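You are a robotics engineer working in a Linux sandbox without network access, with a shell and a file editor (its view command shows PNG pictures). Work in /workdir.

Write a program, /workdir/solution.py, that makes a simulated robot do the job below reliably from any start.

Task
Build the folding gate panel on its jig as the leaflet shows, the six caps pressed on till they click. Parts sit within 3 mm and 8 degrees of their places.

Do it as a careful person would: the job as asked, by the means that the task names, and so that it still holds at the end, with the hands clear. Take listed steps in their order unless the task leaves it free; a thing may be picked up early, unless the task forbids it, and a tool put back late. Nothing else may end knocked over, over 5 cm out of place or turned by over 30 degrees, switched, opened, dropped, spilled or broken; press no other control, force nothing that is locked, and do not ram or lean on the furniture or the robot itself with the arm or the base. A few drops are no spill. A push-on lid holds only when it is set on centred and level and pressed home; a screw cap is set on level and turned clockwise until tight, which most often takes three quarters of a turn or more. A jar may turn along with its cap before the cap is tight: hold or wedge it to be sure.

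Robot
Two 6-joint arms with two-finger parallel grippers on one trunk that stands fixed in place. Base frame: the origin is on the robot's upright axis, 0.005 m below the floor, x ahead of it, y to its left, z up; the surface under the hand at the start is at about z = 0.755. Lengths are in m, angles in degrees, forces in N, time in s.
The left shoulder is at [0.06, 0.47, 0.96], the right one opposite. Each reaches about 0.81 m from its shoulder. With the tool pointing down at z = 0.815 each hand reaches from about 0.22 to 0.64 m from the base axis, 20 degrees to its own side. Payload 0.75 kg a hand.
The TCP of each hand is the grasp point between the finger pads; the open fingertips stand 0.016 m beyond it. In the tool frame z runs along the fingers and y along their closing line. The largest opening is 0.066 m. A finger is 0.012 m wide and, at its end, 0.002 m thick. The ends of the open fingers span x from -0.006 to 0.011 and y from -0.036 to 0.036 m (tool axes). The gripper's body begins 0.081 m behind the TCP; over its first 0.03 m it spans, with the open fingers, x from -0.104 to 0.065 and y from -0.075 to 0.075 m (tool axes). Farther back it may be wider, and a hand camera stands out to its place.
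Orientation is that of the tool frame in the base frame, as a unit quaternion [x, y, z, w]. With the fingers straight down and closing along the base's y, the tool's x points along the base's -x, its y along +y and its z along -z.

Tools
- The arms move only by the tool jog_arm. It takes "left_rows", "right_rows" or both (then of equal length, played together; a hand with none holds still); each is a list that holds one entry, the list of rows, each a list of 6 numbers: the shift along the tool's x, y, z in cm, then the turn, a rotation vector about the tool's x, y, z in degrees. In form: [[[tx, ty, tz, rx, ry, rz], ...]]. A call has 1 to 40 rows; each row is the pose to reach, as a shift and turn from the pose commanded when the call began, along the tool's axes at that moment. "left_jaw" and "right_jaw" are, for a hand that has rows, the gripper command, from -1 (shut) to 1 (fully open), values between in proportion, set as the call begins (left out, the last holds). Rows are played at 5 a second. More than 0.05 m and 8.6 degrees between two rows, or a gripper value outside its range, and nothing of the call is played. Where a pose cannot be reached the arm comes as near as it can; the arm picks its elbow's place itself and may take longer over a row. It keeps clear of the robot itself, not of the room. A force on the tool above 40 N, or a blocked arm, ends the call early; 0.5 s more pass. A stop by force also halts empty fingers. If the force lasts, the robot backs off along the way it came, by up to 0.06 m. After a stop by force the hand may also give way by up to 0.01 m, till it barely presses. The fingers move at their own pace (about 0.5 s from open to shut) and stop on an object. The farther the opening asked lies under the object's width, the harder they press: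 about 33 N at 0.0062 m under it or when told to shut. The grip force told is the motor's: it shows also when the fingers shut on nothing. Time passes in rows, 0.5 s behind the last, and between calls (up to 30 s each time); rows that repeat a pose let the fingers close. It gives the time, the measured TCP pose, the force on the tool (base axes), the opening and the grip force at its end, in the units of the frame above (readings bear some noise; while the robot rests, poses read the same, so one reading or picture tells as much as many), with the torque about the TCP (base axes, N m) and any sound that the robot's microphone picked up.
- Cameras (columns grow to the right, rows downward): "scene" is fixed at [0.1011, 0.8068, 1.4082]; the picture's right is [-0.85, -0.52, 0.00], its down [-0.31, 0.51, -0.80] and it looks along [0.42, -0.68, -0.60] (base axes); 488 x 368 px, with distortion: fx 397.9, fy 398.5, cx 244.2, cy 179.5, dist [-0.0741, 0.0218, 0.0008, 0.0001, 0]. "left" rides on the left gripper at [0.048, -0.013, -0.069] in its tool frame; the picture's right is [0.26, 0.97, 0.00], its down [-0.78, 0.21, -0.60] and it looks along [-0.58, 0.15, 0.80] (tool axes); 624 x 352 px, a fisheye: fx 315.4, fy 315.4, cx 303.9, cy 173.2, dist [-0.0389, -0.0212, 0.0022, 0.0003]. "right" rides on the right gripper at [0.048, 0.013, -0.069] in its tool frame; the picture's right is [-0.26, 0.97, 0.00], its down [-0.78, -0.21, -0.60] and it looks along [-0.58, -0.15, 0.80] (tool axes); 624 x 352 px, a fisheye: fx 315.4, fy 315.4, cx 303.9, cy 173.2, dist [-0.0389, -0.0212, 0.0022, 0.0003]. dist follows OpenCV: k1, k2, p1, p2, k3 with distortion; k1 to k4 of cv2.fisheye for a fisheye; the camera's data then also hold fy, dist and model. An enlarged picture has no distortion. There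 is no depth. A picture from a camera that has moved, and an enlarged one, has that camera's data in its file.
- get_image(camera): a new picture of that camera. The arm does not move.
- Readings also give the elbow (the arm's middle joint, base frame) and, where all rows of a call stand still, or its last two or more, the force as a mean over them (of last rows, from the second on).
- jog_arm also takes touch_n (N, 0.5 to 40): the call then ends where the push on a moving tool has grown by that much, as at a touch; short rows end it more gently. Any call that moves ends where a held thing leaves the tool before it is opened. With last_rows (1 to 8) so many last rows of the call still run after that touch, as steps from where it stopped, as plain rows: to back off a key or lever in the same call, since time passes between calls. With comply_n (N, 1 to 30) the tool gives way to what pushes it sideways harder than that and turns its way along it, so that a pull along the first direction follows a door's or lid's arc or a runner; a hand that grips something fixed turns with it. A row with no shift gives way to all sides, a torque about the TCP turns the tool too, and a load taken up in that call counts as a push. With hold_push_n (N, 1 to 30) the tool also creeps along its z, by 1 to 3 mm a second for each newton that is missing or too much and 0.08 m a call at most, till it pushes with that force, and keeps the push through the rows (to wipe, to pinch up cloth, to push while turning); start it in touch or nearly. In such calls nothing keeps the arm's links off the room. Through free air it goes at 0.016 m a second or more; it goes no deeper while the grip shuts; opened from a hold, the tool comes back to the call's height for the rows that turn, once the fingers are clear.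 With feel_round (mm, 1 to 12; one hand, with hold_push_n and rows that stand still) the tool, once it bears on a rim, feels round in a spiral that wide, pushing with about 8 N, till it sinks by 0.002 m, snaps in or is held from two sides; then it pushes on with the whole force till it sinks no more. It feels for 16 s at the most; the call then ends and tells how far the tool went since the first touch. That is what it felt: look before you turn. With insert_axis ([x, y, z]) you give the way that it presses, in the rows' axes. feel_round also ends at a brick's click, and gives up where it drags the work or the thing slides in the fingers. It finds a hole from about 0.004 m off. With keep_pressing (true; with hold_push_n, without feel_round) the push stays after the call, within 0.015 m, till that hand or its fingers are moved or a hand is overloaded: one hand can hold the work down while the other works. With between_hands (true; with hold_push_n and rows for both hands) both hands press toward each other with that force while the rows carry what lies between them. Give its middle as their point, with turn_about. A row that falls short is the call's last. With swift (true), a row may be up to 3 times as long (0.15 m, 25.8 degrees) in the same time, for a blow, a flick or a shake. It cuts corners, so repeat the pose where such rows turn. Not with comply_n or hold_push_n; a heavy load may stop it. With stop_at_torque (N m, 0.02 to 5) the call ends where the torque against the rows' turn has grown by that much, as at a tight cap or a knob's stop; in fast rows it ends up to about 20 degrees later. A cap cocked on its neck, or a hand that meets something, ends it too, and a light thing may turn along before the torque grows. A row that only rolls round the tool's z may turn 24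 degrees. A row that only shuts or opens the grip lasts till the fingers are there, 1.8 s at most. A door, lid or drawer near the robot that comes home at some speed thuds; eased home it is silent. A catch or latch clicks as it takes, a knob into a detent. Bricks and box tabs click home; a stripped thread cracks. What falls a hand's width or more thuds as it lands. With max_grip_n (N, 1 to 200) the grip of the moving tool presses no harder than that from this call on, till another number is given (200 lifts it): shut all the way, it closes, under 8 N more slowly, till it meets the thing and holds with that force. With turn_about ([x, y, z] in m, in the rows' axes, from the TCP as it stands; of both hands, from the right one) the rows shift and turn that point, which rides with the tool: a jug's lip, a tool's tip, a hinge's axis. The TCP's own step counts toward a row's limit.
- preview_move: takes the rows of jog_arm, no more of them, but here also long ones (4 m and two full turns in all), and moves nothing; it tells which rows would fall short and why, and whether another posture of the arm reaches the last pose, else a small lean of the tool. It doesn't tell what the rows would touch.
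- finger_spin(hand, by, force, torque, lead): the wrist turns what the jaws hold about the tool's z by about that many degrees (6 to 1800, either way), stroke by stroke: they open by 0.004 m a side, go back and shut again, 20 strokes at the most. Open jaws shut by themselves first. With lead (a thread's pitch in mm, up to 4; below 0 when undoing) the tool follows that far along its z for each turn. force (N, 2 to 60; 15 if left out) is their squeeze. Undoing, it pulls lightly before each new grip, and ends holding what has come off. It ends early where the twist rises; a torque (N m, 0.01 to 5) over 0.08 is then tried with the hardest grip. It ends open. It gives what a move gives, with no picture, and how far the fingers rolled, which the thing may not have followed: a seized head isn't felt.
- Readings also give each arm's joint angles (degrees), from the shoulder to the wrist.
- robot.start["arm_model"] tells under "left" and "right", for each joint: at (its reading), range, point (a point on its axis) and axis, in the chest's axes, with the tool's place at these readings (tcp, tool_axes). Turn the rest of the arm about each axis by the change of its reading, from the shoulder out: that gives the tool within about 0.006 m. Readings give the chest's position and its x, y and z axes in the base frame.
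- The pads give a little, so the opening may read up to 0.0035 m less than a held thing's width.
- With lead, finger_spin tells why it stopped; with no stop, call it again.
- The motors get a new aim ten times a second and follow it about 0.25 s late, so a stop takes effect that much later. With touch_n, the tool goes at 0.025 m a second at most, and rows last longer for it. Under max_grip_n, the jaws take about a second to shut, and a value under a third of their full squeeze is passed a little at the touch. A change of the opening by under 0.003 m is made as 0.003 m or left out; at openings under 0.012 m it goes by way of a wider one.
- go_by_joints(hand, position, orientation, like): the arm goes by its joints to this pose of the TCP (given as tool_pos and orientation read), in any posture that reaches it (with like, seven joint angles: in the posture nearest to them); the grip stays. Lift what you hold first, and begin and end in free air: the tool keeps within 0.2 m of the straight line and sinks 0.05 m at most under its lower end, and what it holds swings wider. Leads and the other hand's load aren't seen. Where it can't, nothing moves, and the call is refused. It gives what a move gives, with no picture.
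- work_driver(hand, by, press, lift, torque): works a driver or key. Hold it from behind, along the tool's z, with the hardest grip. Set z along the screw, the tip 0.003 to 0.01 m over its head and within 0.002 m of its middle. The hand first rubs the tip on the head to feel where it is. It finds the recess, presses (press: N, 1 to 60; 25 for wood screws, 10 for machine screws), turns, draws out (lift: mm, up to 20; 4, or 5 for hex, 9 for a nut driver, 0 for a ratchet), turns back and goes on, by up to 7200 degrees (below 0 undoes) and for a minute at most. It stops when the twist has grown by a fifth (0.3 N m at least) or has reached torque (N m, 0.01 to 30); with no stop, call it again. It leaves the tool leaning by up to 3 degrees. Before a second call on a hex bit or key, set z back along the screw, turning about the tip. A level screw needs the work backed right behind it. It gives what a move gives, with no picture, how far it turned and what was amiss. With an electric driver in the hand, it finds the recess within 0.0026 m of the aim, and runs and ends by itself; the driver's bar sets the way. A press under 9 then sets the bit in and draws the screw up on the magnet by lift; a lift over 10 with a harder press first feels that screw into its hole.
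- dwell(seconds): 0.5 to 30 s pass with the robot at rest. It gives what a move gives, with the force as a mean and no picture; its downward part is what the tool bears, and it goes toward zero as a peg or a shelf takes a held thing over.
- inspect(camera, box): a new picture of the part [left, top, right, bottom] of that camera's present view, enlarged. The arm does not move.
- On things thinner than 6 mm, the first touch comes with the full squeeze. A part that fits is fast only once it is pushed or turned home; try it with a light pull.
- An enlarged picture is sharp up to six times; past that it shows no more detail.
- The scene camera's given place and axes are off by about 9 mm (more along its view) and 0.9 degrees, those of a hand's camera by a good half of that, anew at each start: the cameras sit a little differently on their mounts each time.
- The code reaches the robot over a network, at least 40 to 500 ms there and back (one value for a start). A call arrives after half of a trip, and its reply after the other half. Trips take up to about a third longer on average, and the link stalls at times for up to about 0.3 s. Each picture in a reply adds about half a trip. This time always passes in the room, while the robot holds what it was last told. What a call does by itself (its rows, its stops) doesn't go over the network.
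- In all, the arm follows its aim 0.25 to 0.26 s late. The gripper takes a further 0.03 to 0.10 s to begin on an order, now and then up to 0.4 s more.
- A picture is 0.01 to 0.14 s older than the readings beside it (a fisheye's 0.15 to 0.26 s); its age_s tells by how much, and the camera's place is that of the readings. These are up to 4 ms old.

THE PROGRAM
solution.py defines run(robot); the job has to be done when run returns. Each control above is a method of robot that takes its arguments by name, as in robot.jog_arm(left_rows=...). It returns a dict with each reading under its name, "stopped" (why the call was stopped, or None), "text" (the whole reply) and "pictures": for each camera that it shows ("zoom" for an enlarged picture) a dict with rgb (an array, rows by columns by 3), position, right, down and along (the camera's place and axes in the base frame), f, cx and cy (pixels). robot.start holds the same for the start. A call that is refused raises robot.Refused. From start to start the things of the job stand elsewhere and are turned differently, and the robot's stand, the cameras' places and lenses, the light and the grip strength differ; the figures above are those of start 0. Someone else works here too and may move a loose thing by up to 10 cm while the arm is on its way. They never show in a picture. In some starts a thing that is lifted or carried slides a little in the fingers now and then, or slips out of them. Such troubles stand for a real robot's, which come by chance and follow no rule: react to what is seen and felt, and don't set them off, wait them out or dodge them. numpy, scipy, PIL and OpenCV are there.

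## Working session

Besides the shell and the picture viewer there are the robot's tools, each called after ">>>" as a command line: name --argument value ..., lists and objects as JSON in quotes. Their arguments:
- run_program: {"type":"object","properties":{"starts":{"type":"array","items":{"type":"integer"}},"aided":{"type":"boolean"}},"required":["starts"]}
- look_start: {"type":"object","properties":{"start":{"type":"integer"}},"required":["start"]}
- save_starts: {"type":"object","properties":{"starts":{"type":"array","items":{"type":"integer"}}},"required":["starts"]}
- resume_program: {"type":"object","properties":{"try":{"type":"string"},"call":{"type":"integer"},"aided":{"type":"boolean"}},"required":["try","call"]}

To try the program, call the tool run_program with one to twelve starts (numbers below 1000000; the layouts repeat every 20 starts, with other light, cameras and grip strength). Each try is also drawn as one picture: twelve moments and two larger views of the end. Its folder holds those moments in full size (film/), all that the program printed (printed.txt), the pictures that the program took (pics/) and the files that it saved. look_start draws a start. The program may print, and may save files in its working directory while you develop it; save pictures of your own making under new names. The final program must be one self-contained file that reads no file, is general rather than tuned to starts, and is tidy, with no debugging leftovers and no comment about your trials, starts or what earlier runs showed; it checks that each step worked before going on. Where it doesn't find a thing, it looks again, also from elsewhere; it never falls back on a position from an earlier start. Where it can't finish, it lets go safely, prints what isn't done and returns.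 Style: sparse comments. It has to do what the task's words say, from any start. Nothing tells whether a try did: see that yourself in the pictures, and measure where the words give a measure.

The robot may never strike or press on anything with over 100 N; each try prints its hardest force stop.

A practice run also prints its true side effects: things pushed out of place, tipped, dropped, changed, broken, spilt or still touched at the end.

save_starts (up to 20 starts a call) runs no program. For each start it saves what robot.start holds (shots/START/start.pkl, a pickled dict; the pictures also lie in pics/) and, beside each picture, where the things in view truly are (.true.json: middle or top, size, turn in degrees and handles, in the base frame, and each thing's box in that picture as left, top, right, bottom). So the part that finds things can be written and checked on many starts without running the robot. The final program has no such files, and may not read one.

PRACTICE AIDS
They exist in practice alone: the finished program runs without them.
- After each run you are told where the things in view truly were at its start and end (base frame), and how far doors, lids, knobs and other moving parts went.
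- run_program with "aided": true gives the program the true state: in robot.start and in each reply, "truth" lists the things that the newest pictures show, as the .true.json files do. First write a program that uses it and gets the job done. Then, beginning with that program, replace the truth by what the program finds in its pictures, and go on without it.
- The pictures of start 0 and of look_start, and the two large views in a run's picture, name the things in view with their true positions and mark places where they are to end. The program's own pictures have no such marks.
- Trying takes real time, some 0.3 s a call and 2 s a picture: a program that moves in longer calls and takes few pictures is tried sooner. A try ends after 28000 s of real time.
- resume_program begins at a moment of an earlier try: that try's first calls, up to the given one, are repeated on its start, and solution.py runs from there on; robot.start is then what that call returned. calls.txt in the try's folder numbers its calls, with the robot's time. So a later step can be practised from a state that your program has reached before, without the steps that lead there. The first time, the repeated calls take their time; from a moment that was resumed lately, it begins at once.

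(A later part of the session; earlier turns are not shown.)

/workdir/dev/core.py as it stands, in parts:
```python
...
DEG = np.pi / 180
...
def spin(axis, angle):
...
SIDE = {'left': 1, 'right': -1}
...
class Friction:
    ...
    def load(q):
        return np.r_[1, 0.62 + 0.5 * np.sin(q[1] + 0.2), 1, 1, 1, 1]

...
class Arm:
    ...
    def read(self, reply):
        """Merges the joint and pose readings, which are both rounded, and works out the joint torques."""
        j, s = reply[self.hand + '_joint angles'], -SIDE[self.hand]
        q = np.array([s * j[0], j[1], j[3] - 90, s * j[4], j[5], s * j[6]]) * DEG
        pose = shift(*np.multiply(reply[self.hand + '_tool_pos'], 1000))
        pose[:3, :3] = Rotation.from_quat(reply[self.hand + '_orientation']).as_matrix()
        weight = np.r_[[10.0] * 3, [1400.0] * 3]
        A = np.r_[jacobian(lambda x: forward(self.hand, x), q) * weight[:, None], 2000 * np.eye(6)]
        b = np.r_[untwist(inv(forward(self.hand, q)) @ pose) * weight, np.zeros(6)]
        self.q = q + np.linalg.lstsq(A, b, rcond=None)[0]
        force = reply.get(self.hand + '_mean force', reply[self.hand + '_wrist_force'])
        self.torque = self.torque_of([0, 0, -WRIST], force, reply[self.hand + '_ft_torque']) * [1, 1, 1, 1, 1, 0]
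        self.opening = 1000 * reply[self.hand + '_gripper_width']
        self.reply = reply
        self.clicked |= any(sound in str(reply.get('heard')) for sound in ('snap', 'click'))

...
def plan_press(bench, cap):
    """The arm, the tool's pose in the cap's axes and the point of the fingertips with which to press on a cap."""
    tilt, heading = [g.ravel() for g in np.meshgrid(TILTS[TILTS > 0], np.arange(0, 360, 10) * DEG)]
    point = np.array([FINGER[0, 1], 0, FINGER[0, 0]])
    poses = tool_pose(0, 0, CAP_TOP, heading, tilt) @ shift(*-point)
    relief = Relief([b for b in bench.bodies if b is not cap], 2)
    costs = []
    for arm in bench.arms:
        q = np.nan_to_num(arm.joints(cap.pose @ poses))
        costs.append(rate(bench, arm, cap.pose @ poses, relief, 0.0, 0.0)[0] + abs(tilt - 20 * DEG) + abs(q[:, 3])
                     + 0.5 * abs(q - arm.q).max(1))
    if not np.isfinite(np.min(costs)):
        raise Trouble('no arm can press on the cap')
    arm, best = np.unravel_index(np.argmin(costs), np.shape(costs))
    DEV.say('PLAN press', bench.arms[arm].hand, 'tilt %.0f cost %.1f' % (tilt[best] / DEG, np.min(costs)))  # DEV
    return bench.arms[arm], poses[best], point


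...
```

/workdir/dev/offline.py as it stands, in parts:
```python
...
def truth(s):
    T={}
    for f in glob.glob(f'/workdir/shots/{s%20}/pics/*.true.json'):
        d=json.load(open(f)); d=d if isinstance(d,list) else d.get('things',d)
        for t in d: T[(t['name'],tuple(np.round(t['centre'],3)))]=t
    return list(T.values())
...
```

```bash
cd /workdir && cat dev/devhook.py dev/plansim.py dev/lg.sh dev/ins.py; nproc; df -h /workdir | tail -1
```

```text
import numpy as np, cv2, pickle, time, traceback, os
np.set_printoptions(precision=2,suppress=True,linewidth=220)
last=[];LOG=[];EV=[];SAVE=False;N=[0];G={};T=[0.0]
def fitted(sets):
    global last; last=sets
def draw(e,scale=1):
    im=np.clip(e.view.image*1.25,0,255); im=cv2.resize(im,None,fx=scale,fy=scale,interpolation=cv2.INTER_CUBIC); im=(255*(np.clip(im,0,255)/255.)**.75).astype(np.uint8)
    for u,f in zip(e.pixels,e.found):
        p=((u+.5)*scale-.5); cv2.circle(im,tuple((p*16).astype(int)),13,(0,255,255) if f else (255,0,0),-1,cv2.LINE_AA,4)
    return im
def say(*a):
    print('[%d %.0fs]'%(len(LOG)-1,T[0]),*[np.round(x,2) if isinstance(x,(float,np.floating)) else x for x in a],flush=True,file=open('dev.txt','a') if SAVE else None)
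def event(name,**k): EV.append((len(LOG)-1,name,k))
def looked(arm,world,*a):
    event('look',hand=arm.hand,q=arm.q.copy(),tool=arm.pose(),mount=arm.mount.copy(),white=arm.white,opening=arm.opening,bodies=[(b.kind,b.pose.copy(),b.rides,b.edges,b.match,b.doubt.copy()) for b in world.bodies])
    if SAVE and last:
        os.makedirs('fit',exist_ok=True); cv2.imwrite('fit/%04d.jpg'%(len(LOG)-1),np.hstack([draw(e) for e in last])[...,::-1],[cv2.IMWRITE_JPEG_QUALITY,88])
    if a: say(*a)
class Proxy:
    def __init__(s,r): s._r=r;s.Refused=r.Refused;s.start=r.start;LOG.append(('start',{},slim(r.start)))
    def __getattr__(s,n):
        def f(**k):
            try: r=getattr(s._r,n)(**k)
            except s.Refused as e:
                say('REFUSED',n,str(e)[:300]); LOG.append((n,k,None)); raise
            LOG.append((n,k,slim(r))); T[0]=r.get('time_s',T[0])
            if r.get('stopped'): say('STOPPED',r['stopped'][:150])
            for key in r:
                if 'sound' in key or 'heard' in key: say('SOUND',key,r[key])
            return r
        return f
def slim(r):
    r=dict(r); r['pictures']={c:{k:v for k,v in p.items() if k!='rgb'} for c,p in (r.get('pictures') or {}).items()}; return r
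def wrap(run,g):
    def go(robot):
        global SAVE,G; SAVE=True; G=g; t=time.time()
        try: run(Proxy(robot))
        except Exception: print(traceback.format_exc()[-700:])
        pickle.dump((LOG,EV),open('log.pkl','wb')); print('real %.0f s cpu %.0f s'%(time.time()-t,time.process_time()))
    return go
def load(run):
    import glob
    d=glob.glob('/workdir/runs/%s*'%run)[0] if not os.path.isdir('/workdir/runs/'+run) else '/workdir/runs/'+run
    L,E=pickle.load(open(d+'/log.pkl','rb')); files=sorted(glob.glob(d+'/pics/*_zoom.png'),key=lambda f:int(os.path.basename(f).split('_')[0])); it=iter(files)
    for n,k,r in L:
        if n=='inspect' and r: r['pictures']['zoom']['file']=next(it,None)
    return L,E
def picture(entry):
    p=dict(entry[2]['pictures']['zoom']); p['rgb']=cv2.imread(p['file'])[...,::-1].copy(); return p
def checkpoint(job):
    if not SAVE: return
    os.makedirs('cp',exist_ok=True)
    class P(pickle.Pickler):
        def persistent_id(s,o):
            if isinstance(o,Proxy): return 'robot'
            if isinstance(o,type) and G.get(o.__name__) is o and o.__name__ not in('Rotation',): return o.__name__
    P(open('cp/%d.pkl'%(len(LOG)-1+BASE[0]),'wb')).dump(job)
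BASE=[0]
def restore(fn,g,robot=None):
    class U(pickle.Unpickler):
        def persistent_load(s,p): return robot if p=='robot' else g[p]
    job=U(open(fn,'rb')).load(); BASE[0]=int(os.path.basename(fn)[:-4])
    for b in job.bodies: b.solids=g['SHAPES'][b.kind]
    return job
import os; os.environ['OMP_NUM_THREADS']=os.environ['OPENBLAS_NUM_THREADS']='1'
import sys,time; sys.path.insert(0,'/workdir/dev')
from offline import *
def world(s,jitter=0):
    rng=np.random.default_rng(s); j=Job(Fake(s%20)); T=truth(s); C=j.arms[0].calibration; C.values=rng.normal(0,.8,len(C.values)); C.values[:4]=0
    t=[t for t in T if 'jig' in t['name']][0]; C.values[2]=(755-t['foot_top_z'][0]*1000)/12
    c=np.multiply(t['centre'],1000); W=level(c[0]+jitter*rng.uniform(-1,1),c[1]+jitter*rng.uniform(-2,2),0,jitter*rng.uniform(-.3,.3)*DEG)@shift(-c[0],-c[1])
    j.jig=Body('jig',W@level(*c[:2],TABLE_Z,t['yaw']*DEG)); j.bodies=[j.jig]
    for bar,small,z,zs in(('post','spacer',TRAY,20),('slat','cap',20.5,TRAY)):
        P=[x for x in T if x['name'].endswith(bar)]; F=level(*np.mean([x['centre'][:2] for x in P],0)*1000,TABLE_Z,P[0]['yaw']*DEG)
        sm=np.mean([x['centre'] for x in T if small in x['name']],0)*1000
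        if apply(inv(F),sm)[0]<0: F=F@spin('z',np.pi)
        F=F@shift(31.5); j.bodies.append(Body(bar+' tray',W@F))
        j.bodies+=[Body(x['name'] if bar=='slat' else bar,W@level(*np.multiply(x['centre'][:2],1000),TABLE_Z+z,x['yaw']*DEG)) for x in P]
        j.bodies+=[Body(small,W@F@shift(75,y,zs)) for y in(-90,-30,30,90)] if bar=='post' else [Body(small,W@F@shift(85+rng.uniform(-15,15),y+rng.uniform(-10,10),zs)) for y in np.linspace(-105,105,6)]
    if s%20 in(8,17) or s%7==0:
        b=min(j.all('cap'),key=lambda b:b.place[0]); y=np.sign(apply(inv(W@F),b.place)[1]); b.pose=W@F@level(85,y*132.5,0,0 if y<0 else np.pi)@ON_ITS_SIDE
    return j
def sim(s):
    j=world(s,JIT); S=[]; DEV.say=lambda *a:S.append(a); out=[]; t=time.process_time(); relays=0
    for slot in (j.next_slot(step) for step in j.steps for _ in step):
        for _ in range(8):
            try: part,arm,grip,rest=plan(j,j.spare(slot.kind),j.seat(slot))
            except Trouble: out.append('!'); continue
            if S[-1][4]>7: out.append('%s%s%.0f/%.0f=%.0f'%(slot.kind[:2],'^'*bool(part.toppled),grip[0]/DEG,grip[1],S[-1][4]))
            if rest is None: part.pose=j.seat(slot); part.slot=slot; slot.part=part; slot.done=True; break
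            part.pose=rest if not .7<rest[2,2]<.99 else level(*rest[:3,3]-[0,0,3]); part.rested+=1; relays+=1
        else: out.append('FAIL '+slot.kind); break
        if slot.kind=='cap':
            try: plan_press(j,part)
            except Trouble: out.append('NOPRESS')
    return '%d r%d %.0fs '%(s,relays,time.process_time()-t)+' '.join(out)
if __name__=='__main__':
    JIT=float(sys.argv[1]); print('\n'.join(multiprocessing.Pool(2).map(sim,eval(sys.argv[2]),1)))
#!/bin/bash
# lg RUN from to [all]
awk -v a=$2 -v b=$3 '{n=substr($1,2)+0; if(n>=a&&n<=b)print}' /workdir/runs/$1/dev.txt | { if [ -z "$4" ]; then grep -v " look "; else cat; fi; } | sed 's/  */ /g; s/\[ /[/g; s/ \]/]/g; s/^\[\([0-9]*\) [0-9]*s\]/\1/' | cut -c1-${W:-130}
import sys,glob,re,numpy as np
# ins.py RUNPREFIX : attempts per insertion, by kind
from collections import defaultdict
A=defaultdict(list); F=defaultdict(list)
def vec(l): return np.array(re.findall(r'-?\d+\.?\d*',l[l.index('[',2):l.index(']',l.index('[',2))]),float)
for d in sorted(g for p in sys.argv[1].split(',') for g in glob.glob('/workdir/runs/%s*'%p)):
    n=0
    for l in open(d+'/dev.txt'):
        if ' PLAN ' in l: kind=l.split()[3]; n=0
        if 'SETTLED' in l: s=vec(l); dn=[]
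        if ' DOWN ' in l and kind!='press': dn.append((vec(l),float(l.split()[-1])))
        if 'SEEN' in l:
            n+=1; v=vec(l)
            if v[2::3].max()>=-2.3 and dn: F[kind].append('%s:%s set %s dn %s p%.0f seen %s'%(d.split('t')[-1],l.split()[0][1:],s.round(1),dn[-1][0].round(1),dn[-1][1],v.round(1)))
        if ' PUT ' in l and n or 'not go on' in l: A[kind].append(n); n=0
for k,v in A.items(): print(k,np.bincount(v)[1:])
if len(sys.argv)>2: print('\n'.join(re.sub(r' +',' ',x).replace('[ ','[').replace(' ]',']') for x in F[sys.argv[2]][:int(sys.argv[3])]))
2
/dev/vda        252G  7.2G   75G   9% /
```

>>> save_starts --starts '[20,21,22,23,24,25,26,27,28,29,30,31,32,33,34,35,36,37,38,39]'

```text
shots/20: start.pkl, pics/000_scene.true.json, pics/000_right.true.json, pics/000_left.true.json
shots/21: start.pkl, pics/000_scene.true.json, pics/000_right.true.json, pics/000_left.true.json
shots/22: start.pkl, pics/000_scene.true.json, pics/000_right.true.json, pics/000_left.true.json
shots/23: start.pkl, pics/000_scene.true.json, pics/000_right.true.json, pics/000_left.true.json
shots/24: start.pkl, pics/000_scene.true.json, pics/000_right.true.json, pics/000_left.true.json
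shots/25: start.pkl, pics/000_scene.true.json, pics/000_right.true.json, pics/000_left.true.json
shots/26: start.pkl, pics/000_scene.true.json, pics/000_right.true.json, pics/000_left.true.json
shots/27: start.pkl, pics/000_scene.true.json, pics/000_right.true.json, pics/000_left.true.json
shots/28: start.pkl, pics/000_scene.true.json, pics/000_right.true.json, pics/000_left.true.json
shots/29: start.pkl, pics/000_scene.true.json, pics/000_right.true.json, pics/000_left.true.json
shots/30: start.pkl, pics/000_scene.true.json, pics/000_right.true.json, pics/000_left.true.json
shots/31: start.pkl, pics/000_scene.true.json, pics/000_right.true.json, pics/000_left.true.json
shots/32: start.pkl, pics/000_scene.true.json, pics/000_right.true.json, pics/000_left.true.json
shots/33: start.pkl, pics/000_scene.true.json, pics/000_right.true.json, pics/000_left.true.json
shots/34: start.pkl, pics/000_scene.true.json, pics/000_right.true.json, pics/000_left.true.json
shots/35: start.pkl, pics/000_scene.true.json, pics/000_right.true.json, pics/000_left.true.json
shots/36: start.pkl, pics/000_scene.true.json, pics/000_right.true.json, pics/000_left.true.json
shots/37: start.pkl, pics/000_scene.true.json, pics/000_right.true.json, pics/000_left.true.json
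shots/38: start.pkl, pics/000_scene.true.json, pics/000_right.true.json, pics/000_left.true.json
shots/39: start.pkl, pics/000_scene.true.json, pics/000_right.true.json, pics/000_left.true.json
```

```bash
cd /workdir && cat dev/offline.py; cat dev/replay.py | head -80
```

```text
import sys,json,glob,pickle; sys.path.insert(0,'/workdir/dev')
from core import *
def truth(s):
    T={}
    for f in glob.glob(f'/workdir/shots/{s%20}/pics/*.true.json'):
        d=json.load(open(f)); d=d if isinstance(d,list) else d.get('things',d)
        for t in d: T[(t['name'],tuple(np.round(t['centre'],3)))]=t
    return list(T.values())
class Fake:
    Refused=KeyError
    def __init__(s,n): s.start=pickle.load(open(f'/workdir/shots/{n}/start.pkl','rb'))
    def get_image(s,camera): return s.start
    def inspect(s,camera,box):
        p=s.start['pictures'][camera];f={0:145.5,60:237,128:416}[box[0]]
        K=np.array([[p['f'],0,p['cx']-.5],[0,p['fy'],p['cy']-.5],[0,0,1]]);K2=np.array([[f,0,311.5],[0,f,311.5],[0,0,1]])
        m=cv2.fisheye.initUndistortRectifyMap(K,np.array(p['dist']),np.eye(3),K2,(624,624),cv2.CV_32FC1)
        return {'pictures':{'zoom':dict(rgb=cv2.remap(p['rgb'],*m,cv2.INTER_LINEAR),f=f,cx=312,cy=312)}}
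if __name__=='__main__':
    Arm.set_jaw=lambda *a,**k:None; Bench.hover=lambda *a,**k:None; DEV.say=lambda *a:None
    for n in range(20):
        b=Bench(Fake(n));del DEV.EV[:];ok=[b.get_bearings(a) for a in b.arms[::-1]];T=truth(n);o=[]
        if b.jig:
            j=[t for t in T if 'jig' in t['name']][0];J=level(*np.multiply(j['centre'],1000),j['yaw']*DEG)
            M=min([J@spin('z',a)@inv(b.jig.pose) for a in(0,np.pi)],key=lambda T:abs(yaw_of(T)));o.append((J[:2,3]-b.jig.place[:2]).round())
            for t in b.all('tray'):
                P=[x for x in T if x['name'].endswith(t.kind[:4])];F=level(*np.mean([x['centre'] for x in P],0)*1000,P[0]['yaw']*DEG)
                D=inv(F)@M@t.pose;o+=[t.kind,D[:2,3].round(),round(wrap(yaw_of(D),np.pi)/DEG)]
        print(n,ok,*o,[max(e['all']) for _,k,e in DEV.EV if k=='try' and .4<max(e['all'])[0]<.8].__repr__().replace('np.float64',''))
import sys; sys.path.insert(0,'/workdir/dev')
from core import *
from plot import sheet,plots
class Run:
    def __init__(s,run):
        s.L,s.E=DEV.load(run); s.looks={c:k for c,n,k in s.E if n=='look'}
    def views(s,c):
        k=s.looks[c]; cs=[]
        while s.L[c][0]=='inspect': cs.insert(0,c); c-=1
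        return [View(DEV.picture(s.L[i]),k['white']) for i in cs[-2:]]
    def scene(s,c):
        k=s.looks[c]; B=[]
        for kind,pose,rides,e,m,d in k['bodies']:
            b=Body(kind,pose); b.rides=rides; b.edges=e; b.match=m; b.doubt=d; B.append(b)
        h=Body('hand',k['tool'],hand_solids(k['opening'])); h.rides=True
        return B+[h],k['tool']@k['mount']
def crop(e,px,half=30,size=300,dots=True):
    sc=size/(2*half); M=np.array([[sc,0,size/2-sc*px[0]],[0,sc,size/2-sc*px[1]]])
    im=cv2.warpAffine(e.view.image*1.25,M,(size,size),flags=cv2.INTER_CUBIC); im=(255*(np.clip(im,0,255)/255.)**.75).astype(np.uint8)
    if dots:
        for u,f in zip(e.pixels,e.found):
            p=M@np.r_[u,1]
            if (abs(p)<2000).all(): cv2.circle(im,tuple((p*16).astype(int)),22,(0,255,255) if f else (255,0,0),-1,cv2.LINE_AA,4)
    return im
def edges_at(B,cam,v):
    e=Edges(B,cam,v,1.2,None); e.linearise(B,cam,np.zeros((6,0))); e.choose(np.zeros(e.slopes.shape[1]),1.0); return e
```

```bash
cd /workdir && sed -i 's/shots\/{s%20}/shots\/{s}/' dev/offline.py && sed -i 's/Fake(s%20)/Fake(s)/' dev/plansim.py && cat > dev/layouts.py <<'E'
import sys; sys.path.insert(0,'/workdir/dev')
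from offline import *
def d(s):
    T=truth(s); o=[]
    for f in(lambda n:'jig' in n,lambda n:n.endswith('post'),lambda n:n.endswith('slat')):
        P=[x for x in T if f(x['name'])]
        o.append('%4d,%4d,%3d'%(*np.mean([x['centre'][:2] for x in P],0)*1000,P[0]['yaw']%180) if P else '     ?      ')
    return ' |'.join(o)+''.join(' ^'+x['name'][-3:] for x in T if x.get('tilt',0)>20)
for s in range(20): print('%2d'%s,'  ||  '.join(d(s+k) for k in eval(sys.argv[1])))
E
python dev/layouts.py "[0,20]"
```

```text
 0  495,  57,  5 | 494, 424,118 | 561,-212, 98  ||   495,  57,  5 | 494, 424,118 | 561,-212, 98
 1  451,-649, 34 | 764,-446, 47 | 277,-866, 43  ||   451,-649, 34 | 764,-446, 47 | 277,-866, 43
 2  493, -83,168 | 542, 263, 83 | 458,-368, 75  ||   493, -83,168 | 542, 263, 83 | 458,-368, 75
 3  533,   7, 96 | 485, 359, 78 | 540,-263, 96  ||   533,   7, 96 | 485, 359, 78 | 540,-263, 96
 4  495,-225,  1 | 604, 119, 63 | 470,-479, 81  ||   449,-693,136 | 769,-527, 18 | 251,-855, 36
 5  436,   0,160 | 435, 345, 93 | 447,-269, 92  ||   602,-580,115 | 846,-334, 48 | 420,-778, 47
 6  523,  59,100 | 497, 439, 75 | 549,-195, 97  ||   482,   1,100 | 456, 381, 75 | 508,-253, 97
 7  423,  53,101 | 322, 392,107 | 454,-215,101  ||   423,  53,101 | 322, 392,107 | 454,-215,101
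 8  412,   3, 93 | 339, 367, 91 | 406,-266, 93 ^cap  ||   412,   3, 93 | 339, 367, 91 | 406,-266, 93 ^cap
 9  448, -36, 89 | 408, 315, 77 | 422,-305, 89  ||   568,-631, 44 | 789,-354, 32 | 360,-802, 44
10  440,  24, 94 | 425, 389, 75 | 439,-245, 94  ||   539,  31, 94 | 525, 395, 75 | 538,-238, 94
11  525,  83,102 | 438, 395,101 | 561,-185,102  ||   427,  62,102 | 340, 374,101 | 463,-206,102
12  469, -76,177 | 491, 247, 89 | 478,-329, 85  ||   469, -76,177 | 491, 247, 89 | 478,-329, 85
13  530,  30, 97 | 482, 374,111 | 542,-239, 97  ||   530,  30, 97 | 482, 374,111 | 542,-239, 97
14  474, -94, 87 | 442, 250,101 | 429,-369, 93  ||   427, -41, 87 | 395, 302,101 | 381,-316, 93
15  516, -39, 14 | 562, 333,103 | 527,-293, 91  ||   516, -39, 14 | 562, 333,103 | 527,-293, 91
16  453,  30, 99 | 373, 368, 98 | 474,-239, 99  ||   616,-686, 54 | 798,-390, 53 | 441,-891, 54
17  428, -27, 87 | 429, 307, 99 | 395,-295, 87 ^cap  ||   476, -79, 87 | 476, 255, 99 | 443,-347, 87 ^cap
18  463, -25, 93 | 454, 348,106 | 459,-295, 93  ||   463, -25, 93 | 454, 348,106 | 459,-295, 93
19  453,  21, 95 | 400, 349,106 | 456,-249, 95  ||   453,  21, 95 | 400, 349,106 | 456,-249, 95
```

>>> save_starts --starts '[40,41,42,43,44,45,46,47,48,49,50,51,52,53,54,55,56,57,58,59]'

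```text
shots/40: start.pkl, pics/000_scene.true.json, pics/000_right.true.json, pics/000_left.true.json
shots/41: start.pkl, pics/000_scene.true.json, pics/000_right.true.json, pics/000_left.true.json
shots/42: start.pkl, pics/000_scene.true.json, pics/000_right.true.json, pics/000_left.true.json
shots/43: start.pkl, pics/000_scene.true.json, pics/000_right.true.json, pics/000_left.true.json
shots/44: start.pkl, pics/000_scene.true.json, pics/000_right.true.json, pics/000_left.true.json
shots/45: start.pkl, pics/000_scene.true.json, pics/000_right.true.json, pics/000_left.true.json
shots/46: start.pkl, pics/000_scene.true.json, pics/000_right.true.json, pics/000_left.true.json
shots/47: start.pkl, pics/000_scene.true.json, pics/000_right.true.json, pics/000_left.true.json
shots/48: start.pkl, pics/000_scene.true.json, pics/000_right.true.json, pics/000_left.true.json
shots/49: start.pkl, pics/000_scene.true.json, pics/000_right.true.json, pics/000_left.true.json
shots/50: start.pkl, pics/000_scene.true.json, pics/000_right.true.json, pics/000_left.true.json
shots/51: start.pkl, pics/000_scene.true.json, pics/000_right.true.json, pics/000_left.true.json
shots/52: start.pkl, pics/000_scene.true.json, pics/000_right.true.json, pics/000_left.true.json
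shots/53: start.pkl, pics/000_scene.true.json, pics/000_right.true.json, pics/000_left.true.json
shots/54: start.pkl, pics/000_scene.true.json, pics/000_right.true.json, pics/000_left.true.json
shots/55: start.pkl, pics/000_scene.true.json, pics/000_right.true.json, pics/000_left.true.json
shots/56: start.pkl, pics/000_scene.true.json, pics/000_right.true.json, pics/000_left.true.json
shots/57: start.pkl, pics/000_scene.true.json, pics/000_right.true.json, pics/000_left.true.json
shots/58: start.pkl, pics/000_scene.true.json, pics/000_right.true.json, pics/000_left.true.json
shots/59: start.pkl, pics/000_scene.true.json, pics/000_right.true.json, pics/000_left.true.json
```

>>> save_starts --starts '[5000,5001,5002,5003,5004,5005,5006,5007,5008,5009,5010,5011,5012,5013,5014,5015,5016,5017,5018,5019]'

```text
shots/5000: start.pkl, pics/000_scene.true.json, pics/000_right.true.json, pics/000_left.true.json
shots/5001: start.pkl, pics/000_scene.true.json, pics/000_right.true.json, pics/000_left.true.json
shots/5002: start.pkl, pics/000_scene.true.json, pics/000_right.true.json, pics/000_left.true.json
shots/5003: start.pkl, pics/000_scene.true.json, pics/000_right.true.json, pics/000_left.true.json
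shots/5004: start.pkl, pics/000_scene.true.json, pics/000_right.true.json, pics/000_left.true.json
shots/5005: start.pkl, pics/000_scene.true.json, pics/000_right.true.json, pics/000_left.true.json
shots/5006: start.pkl, pics/000_scene.true.json, pics/000_right.true.json, pics/000_left.true.json
shots/5007: start.pkl, pics/000_scene.true.json, pics/000_right.true.json, pics/000_left.true.json
shots/5008: start.pkl, pics/000_scene.true.json, pics/000_right.true.json, pics/000_left.true.json
shots/5009: start.pkl, pics/000_scene.true.json, pics/000_right.true.json, pics/000_left.true.json
shots/5010: start.pkl, pics/000_scene.true.json, pics/000_right.true.json, pics/000_left.true.json
shots/5011: start.pkl, pics/000_scene.true.json, pics/000_right.true.json, pics/000_left.true.json
shots/5012: start.pkl, pics/000_scene.true.json, pics/000_right.true.json, pics/000_left.true.json
shots/5013: start.pkl, pics/000_scene.true.json, pics/000_right.true.json, pics/000_left.true.json
shots/5014: start.pkl, pics/000_scene.true.json, pics/000_right.true.json, pics/000_left.true.json
shots/5015: start.pkl, pics/000_scene.true.json, pics/000_right.true.json, pics/000_left.true.json
shots/5016: start.pkl, pics/000_scene.true.json, pics/000_right.true.json, pics/000_left.true.json
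shots/5017: start.pkl, pics/000_scene.true.json, pics/000_right.true.json, pics/000_left.true.json
shots/5018: start.pkl, pics/000_scene.true.json, pics/000_right.true.json, pics/000_left.true.json
shots/5019: start.pkl, pics/000_scene.true.json, pics/000_right.true.json, pics/000_left.true.json
```

```bash
cd /workdir && python dev/layouts.py "[40,5000]"
```

```text
 0  397,  41,  5 | 396, 409,118 | 462,-227, 98  ||   397,  41,  5 | 396, 409,118 | 462,-227, 98
 1  451,-649, 34 | 764,-446, 47 | 277,-866, 43  ||   450,-649, 34 | 764,-447, 47 | 277,-866, 43
 2  493, -83,168 | 542, 263, 83 | 458,-368, 75  ||   493, -83,168 | 542, 263, 83 | 458,-368, 75
 3  433,  -3, 96 | 385, 349, 78 | 440,-273, 96  ||   533,   7, 96 | 485, 359, 78 | 540,-263, 96
 4  412,-111,  1 | 521, 233, 63 | 387,-364, 81  ||   396,-210,  1 | 505, 135, 63 | 371,-463, 81
 5  602,-580,115 | 846,-334, 48 | 420,-778, 47  ||   436,   0,160 | 435, 345, 93 | 447,-269, 92
 6  523,  59,100 | 497, 439, 75 | 549,-195, 97  ||   611,-652, 55 | 862,-365, 30 | 449,-851, 52
 7  482,  13,101 | 381, 353,107 | 512,-255,101  ||   482,  13,101 | 381, 353,107 | 512,-255,101
 8  512,   8, 93 | 439, 371, 91 | 505,-261, 93 ^cap  ||   512,   8, 93 | 439, 371, 91 | 505,-261, 93 ^cap
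 9  448, -36, 89 | 409, 315, 77 | 422,-305, 89  ||   448, -36, 89 | 409, 315, 77 | 422,-305, 89
10  539,  31, 94 | 525, 395, 75 | 538,-238, 94  ||   504,-777, 49 | 752,-510, 30 | 312,-968, 49
11  486,  23,102 | 399, 336,101 | 523,-244,102  ||   486,  23,102 | 399, 336,101 | 523,-244,102
12  469, -76,177 | 491, 247, 89 | 478,-329, 85  ||   458,-756,132 | 702,-543, 44 | 285,-941, 40
13  431,  19, 97 | 383, 362,111 | 443,-251, 97  ||   431,  19, 97 | 383, 362,111 | 443,-251, 97
14  427, -41, 87 | 395, 302,101 | 381,-316, 93  ||   427, -41, 87 | 395, 302,101 | 381,-316, 93
15  516, -39, 14 | 562, 333,103 | 527,-293, 91  ||   516, -39, 14 | 562, 333,103 | 527,-293, 91
16  453,  30, 99 | 373, 368, 98 | 474,-239, 99  ||   453,  30, 99 | 373, 368, 98 | 474,-239, 99
17  476, -79, 87 | 476, 255, 99 | 443,-347, 87 ^cap  ||   428, -27, 87 | 429, 307, 99 | 395,-295, 87 ^cap
18  463, -25, 93 | 454, 348,106 | 459,-295, 93  ||   463, -25, 93 | 454, 348,106 | 459,-295, 93
19  453,  21, 95 | 400, 349,106 | 456,-249, 95  ||   453,  21, 95 | 400, 349,106 | 456,-249, 95
```

```bash
cd /workdir && cat > /tmp/a.py <<'E'
import sys; sys.path.insert(0,'/workdir/dev')
from offline import *
for s in (25,5006,29,36,24,5010):
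    T=truth(s); print(s,' '.join('%s(%d,%d r%d)'%(x['name'][-4:],*np.multiply(x['centre'][:2],1000),norm(np.multiply(x['centre'][:2],1000)-[60,-470])) for x in T if not 'slat' in x['name'] and not 'cap' in x['name']))
im=[cv2.imread(f'/workdir/shots/{s}/pics/000_{c}.png') for s in (25,5006) for c in('scene','right')]
im=[cv2.resize(i,(int(i.shape[1]*400/i.shape[0]),400)) for i in im]
cv2.imwrite('/tmp/l.png',np.vstack([np.hstack(im[:2]),np.hstack(im[2:])]))
E
python /tmp/a.py
```

```text
25  jig(602,-580 r553) post(815,-370 r761) post(846,-334 r797) post(878,-299 r835) acer(707,-355 r657) acer(752,-395 r696) acer(797,-435 r737) acer(842,-475 r782)
5006  jig(611,-652 r580) post(821,-390 r765) post(862,-365 r808) post(904,-341 r853) acer(723,-342 r675) acer(754,-394 r698) acer(784,-446 r724)
29  jig(568,-631 r532) post(749,-380 r694) post(789,-355 r738) post(830,-329 r782) acer(650,-337 r604) acer(682,-387 r627) acer(714,-438 r654) acer(746,-489 r686)
36  jig(616,-686 r596) post(770,-429 r711) post(799,-391 r743) post(828,-352 r777) acer(662,-422 r603) acer(710,-458 r650) acer(758,-495 r698) acer(805,-531 r747)
24  jig(449,-693 r448) post(724,-542 r667) post(770,-527 r712) post(815,-512 r756) acer(639,-475 r579) acer(658,-532 r601) acer(676,-589 r627) acer(695,-646 r658)
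5010  jig(504,-777 r539) post(711,-534 r654) post(753,-510 r694) post(794,-486 r734) acer(614,-486 r554) acer(644,-538 r587) acer(674,-590 r625) acer(704,-642 r666)
```

View /tmp/l.png

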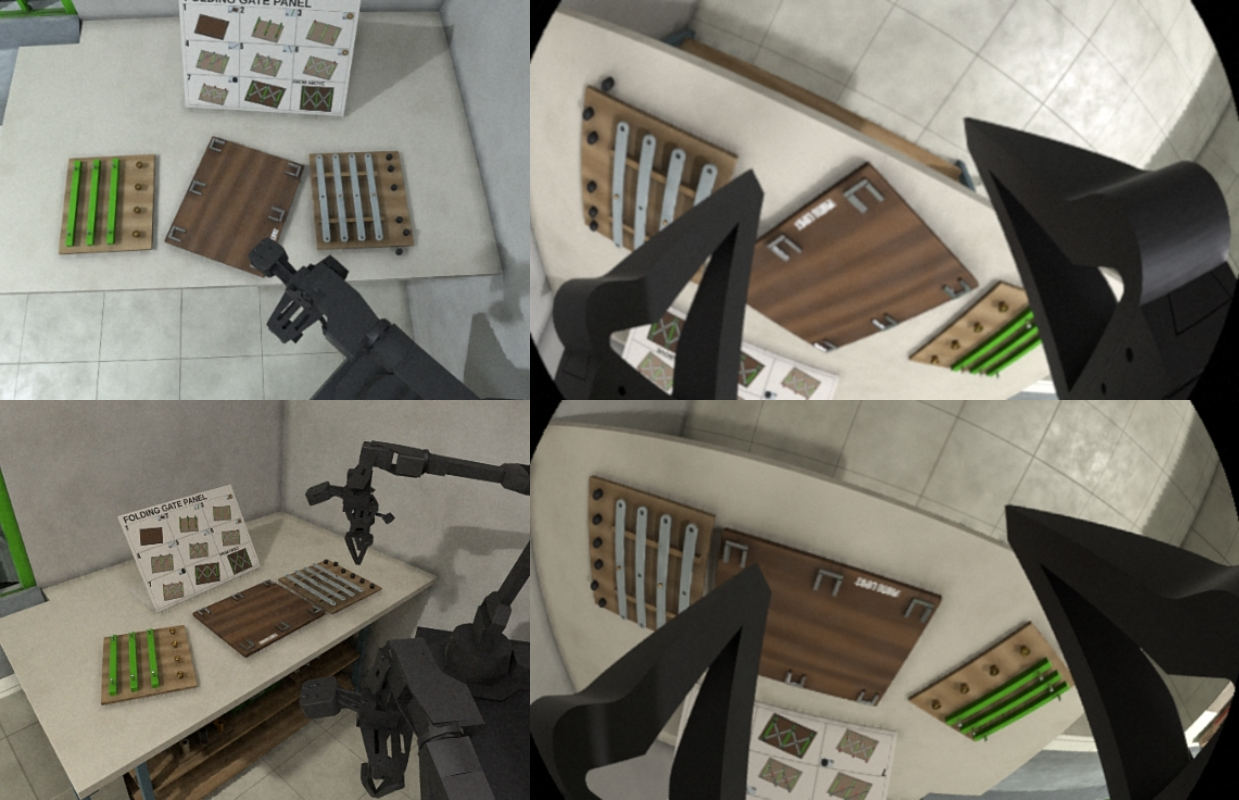

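```bash
cd /workdir
python dev/ins.py 020 post 30
```

```text
post [10  8  1  0  1  2  1]
spacer [18  5]
riveted [36  2]
plain [9 1 1 1]
cap [12  4  1]
11:125 set [-1.6 0.2 -1.1 -1.7 0.4 -1.5] dn [0.9 -2.1 2.3 0.7 -1. 2.2] p-0 seen [0.7 -2.5 -0.3 0.2 -0.6 -5.2]
11:135 set [0.1 -0.4 0.1 -0.2 0.6 -0.6] dn [0.3 -2.1 3.6 0.4 -2.7 3.] p4 seen [0.4 -2. -2. 0.4 -2.2 -1.1]
11:146 set [0.7 0. 0.9 0.6 0.4 -1.] dn [0.3 -0.6 4.3 0.1 0.2 2.1] p4 seen [0.6 -1.2 -1.4 0.2 0.8 -1.2]
11:160 set [-0.4 0.6 0.5 -0.1 -0.9 0.1] dn [0.9 -0.4 0.6 1.4 -2.7 2.8] p1 seen [0.8 -0.4 -5.3 1.2 -2.8 0.6]
11:174 set [-0.2 -0.5 0.8 -0.1 -0.7 -1.] dn [0.3 -1.2 4.3 0.2 -0.8 2.2] p4 seen [0.4 -1.2 -1.2 0.2 -0.2 -2.]
11:220 set [0.4 -0.4 0.8 0.4 -0.6 1.1] dn [0.2 -0.6 1.4 0.1 -0.1 1.5] p2 seen [0.2 -0.7 -5.1 0.1 -0.4 -1.9]
20:66 set [-0.1 -0.6 1.1 -0.9 -0.7 -1.6] dn [0.9 -0.6 1.3 -0. -0.7 -1.4] p-2 seen [0.4 -1. -2.3 0. -0.9 -7.2]
20:81 set [1.1 -0.4 -0.5 -1. -0.6 -1.2] dn [1.3 0.6 4.2 -0.3 0.4 3.4] p3 seen [2.6 0. -0.3 0.4 -0.2 -2.5]
20:95 set [0.8 0.3 1.8 0.1 0.2 1.] dn [1.2 -3.2 3.5 0.2 -3.3 3.2] p0 seen [2.3 -4.4 -3.1 0.8 -4.5 -0.8]
20:107 set [0.4 -0.5 0.7 -0.5 -0.6 1.] dn [-0.4 -2.1 0.9 -1. -2.2 2.] p1 seen [0.4 -1.4 -4.3 0.4 -1.4 -1.6]
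20:125 set [-1. 1.6 -7. 0. 1.7 -6.5] dn [1.5 -2.4 1.9 3.6 -2.1 4.] p2 seen [0.5 -2.8 -1.8 5.4 -2.3 -2.2]
20:143 set [0.5 0.4 -6.8 -0.6 0.3 -6.3] dn [0.6 -0.6 2.3 -0.6 -0.7 3.2] p-0 seen [1.6 -0.4 -5. -1.4 -0.6 0.8]
20:161 set [-0.2 -0. -1.9 0.2 0. -2.2] dn [1.2 -0.6 2.4 0.4 -0.7 2.8] p2 seen [0.5 -1.4 -3.1 1.5 -1.3 -1.2]
20:214 set [-0.4 2.1 -4.2 -0.9 2. -3.1] dn [1.1 -2.6 2.7 1.6 -2.5 0.2] p1 seen [1.8 -2.6 -0.7 1. -2.7 -5.3]
20:228 set [-0.3 0.1 -1.4 -0.2 0.1 0.3] dn [0.8 -1.1 2. 1. -1.1 3.] p2 seen [1. -1.3 -0.6 1.5 -1.3 -2.8]
20:242 set [0. 0.6 0.1 -1. 0.5 1.1] dn [1.2 -0.4 1.7 1. -0.4 1.6] p-1 seen [0.1 -0.3 0.1 1. -0.3 -6.2]
20:259 set [0.3 -0.2 -0.2 -0.6 -0.3 1.1] dn [-0. 0.2 0.4 -0.3 0.1 2.1] p1 seen [-1.3 -0. 0.4 0.3 0. -6.6]
20:318 set [-0.4 -0.2 -0.1 -0.1 -0.1 -0.3] dn [0.7 -1. 3.7 1.1 -0.9 4.9] p5 seen [0.4 4.5 -8. -3.6 6.3 21.8]
20:395 set [0.5 0. -0.7 0.9 0.1 -0.7] dn [0. -1.2 2.6 0.2 -1.2 2.1] p-2 seen [0.4 -0.9 -2. 0. -0.9 -3.3]
20:443 set [0.4 -0.3 -1.4 -0. -0.4 1.2] dn [0.6 -1.7 1.2 1. -1.7 3.4] p1 seen [1.2 -1.3 -5.9 0.2 -1.5 0.8]
20:453 set [-0.2 0.2 -1.3 -0.6 0.1 -1.2] dn [0.9 -0.6 2.9 0.3 -0.7 1.6] p4 seen [1. -0. -5.9 -0.1 -0.2 0.7]
20:471 set [-1.3 0.6 -1.7 -2.2 0.5 -1.7] dn [1.9 0.4 3.2 0.1 0.2 1.1] p5 seen [1.8 1.1 -5.9 -0.1 0.8 0.8]
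20:483 set [-1. -0. 0.9 0.5 0.1 1.6] dn [-0.8 -2.2 2.7 2.5 -1.9 1.5] p2 seen [-0.3 -1.7 -6. 2.1 -1.6 1.]
20:527 set [0.2 -0.1 0.1 -0.2 -0.1 1.] dn [0.8 -0.4 1.1 0.4 -0.4 1.6] p1 seen [-0.4 -0.9 -0.2 0.8 -0.8 -5.1]
20:545 set [-0.2 -2. 1. -0.1 -2. 1.2] dn [-0.5 -1.8 4.6 0.8 -1.7 3.] p-1 seen [0.2 -2.3 0. 0.6 -2.2 -1.4]
20:563 set [0.6 0.2 -2.2 -0.4 0.1 -2.1] dn [0.5 0.2 1.5 0.7 0.2 1.2] p2 seen [-0.5 -0.2 -0.2 1. -0.1 -5.4]
20:577 set [-0.2 -0.9 -1.6 -0.5 -1. -1.1] dn [-0.1 -0.9 1.7 1.2 -0.8 1.7] p1 seen [0.2 -0.4 -7.1 0.6 -0.4 -0.4]
20:595 set [-2.6 -0.1 -2.2 -2.1 -0. -1.] dn [0. 0.3 2.2 1. 0.4 3.9] p4 seen [0.4 0. -0.4 0.4 0. -2.]
21:45 set [-0.8 -0. -1. -0. 0.4 -0.5] dn [0.2 -0.4 0.4 1.7 0.5 0.7] p1 seen [0.3 0.1 -1.2 1. 0.5 -5.6]
21:95 set [-0.2 -0.4 -1.8 -0.2 -0.4 -0.] dn [-0.5 -0.6 -0.3 0.8 0.2 1.2] p1 seen [0.3 -1.4 -1.4 1.9 -0.5 -4.2]
```

```bash
cd /workdir && cat > dev/presses.py <<'E'
import sys,glob,re; sys.path.insert(0,'/workdir/dev')
from core import *
for d in sorted(g for p in sys.argv[1].split(',') for g in glob.glob('/workdir/runs/%s*'%p)):
    ls=open(d+'/dev.txt').readlines(); L=None; o=[]
    for i,l in enumerate(ls):
        if 'PLAN press' in l: hand,tilt=l.split()[4],l.split()[6]
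        if ' PRESS' in l and not any(' PRESS' in x for x in ls[i+1:i+3]):
            L=L or DEV.load(d.split('/')[-1])[0]; c=int(l.split()[0][1:]); r=L[c][2]; j=r[hand+'_joint angles']; a=-SIDE[hand]*j[0]*DEG; R=spin('z',-a)[:3,:3]
            v=np.array(re.findall(r'-?\d+\.?\d*',l.split('PRESS')[1]),float)[:6]
            o.append('%d t%s e%.0f s%.0f d%s F%s%s'%(c,tilt,j[3]-90,j[1],(R@v[:3]).round(),(R@v[3:]).round(),'' if r.get('heard') else ' NO'))
    if o: print(d.split('/')[-1],re.sub(r'\[ +','[',re.sub(r' +',' ',' | '.join(o))).replace('.',''))
E
python dev/presses.py 019,020
```

```text
019_start12 628 t40 e-44 s60 d[-0 -0 -2] F[1 0 17] | 677 t20 e-29 s49 d[-2 1 -2] F[-0 -0 21]
019_start17 636 t20 e-16 s43 d[0 -1 -2] F[1 -0 26] | 690 t20 e-9 s39 d[0 -0 -2] F[-7 -0 29] | 768 t27 e-25 s49 d[0 -1 -2] F[-2 0 14] | 822 t20 e-29 s50 d[-0 -0 -2] F[5 0 33] | 883 t20 e-19 s45 d[-0 0 -2] F[-2 -0 22]
019_start3 898 t35 e-32 s55 d[-0 -0 -2] F[5 1 14] | 962 t20 e-4 s37 d[-2 -0 -1] F[0 -1 22] | 1040 t40 e-47 s63 d[0 -0 -2] F[3 -0 19] | 1095 t20 e-29 s50 d[0 -0 -2] F[-11 0 17] | 1172 t27 e-29 s52 d[0 0 -2] F[6 -0 23] | 1308 t20 e-13 s42 d[-0 -0 -2] F[-2 -1 26]
019_start4 613 t27 e-30 s52 d[1 -0 -2] F[2 0 14] | 659 t20 e-26 s49 d[1 0 -2] F[9 0 25] | 742 t20 e-24 s48 d[0 -0 -2] F[7 -1 21] | 792 t20 e-4 s38 d[1 -0 -2] F[-1 -0 27] | 835 t20 e-18 s45 d[1 -0 -2] F[7 0 24] | 881 t20 e21 s24 d[-0 1 -2] F[-6 -0 20]
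019_start5 756 t35 e-32 s53 d[-1 0 -2] F[13 -0 21] | 805 t20 e-28 s48 d[0 -0 -2] F[-7 0 20] | 851 t35 e-38 s56 d[0 0 -2] F[-9 0 17] | 897 t20 e-27 s48 d[-0 0 -2] F[-1 -0 32] | 941 t27 e-39 s55 d[1 -0 -2] F[4 -0 14] | 995 t20 e-14 s41 d[0 -1 -2] F[5 0 22]
019_start6 721 t40 e-38 s58 d[-2 -1 -2] F[7 -0 34] | 765 t20 e-19 s44 d[0 -0 -3] F[11 -0 29] | 838 t35 e-33 s53 d[0 0 -2] F[-7 -0 19] | 898 t27 e-29 s50 d[1 -1 -2] F[-3 0 25] | 971 t20 e-19 s44 d[1 -0 -2] F[1 0 16] | 1019 t20 e18 s24 d[0 1 -2] F[-0 1 18]
020_start20 1221 t20 e-30 s50 d[-1 -0 -1] F[16 0 14] | 1295 t20 e-3 s35 d[2 0 -2] F[0 -0 14] | 1361 t45 e-47 s63 d[-2 -0 -2] F[21 1 31] NO | 1374 t45 e-47 s63 d[-2 8 -6] F[9 2 21] NO | 1445 t35 e-30 s52 d[0 0 -2] F[3 -0 24] | 1491 t20 e-37 s53 d[1 -0 -2] F[-4 -0 14] | 1549 t20 e-2 s35 d[0 0 -1] F[-6 0 13]
020_start22 680 t27 e-36 s54 d[0 -0 -2] F[4 -0 19] | 749 t20 e-31 s51 d[-0 -0 -1] F[7 -0 21] | 792 t20 e-31 s51 d[0 -0 -2] F[4 -0 20] | 835 t20 e-2 s36 d[0 -0 -1] F[-6 -0 16] | 881 t20 e-13 s42 d[0 0 -2] F[4 -0 24]
020_start28 711 t20 e-15 s42 d[-0 1 -2] F[9 0 33] | 808 t27 e-31 s52 d[1 -0 -2] F[-7 1 19] | 887 t20 e-27 s48 d[0 -1 -2] F[3 0 24]
```

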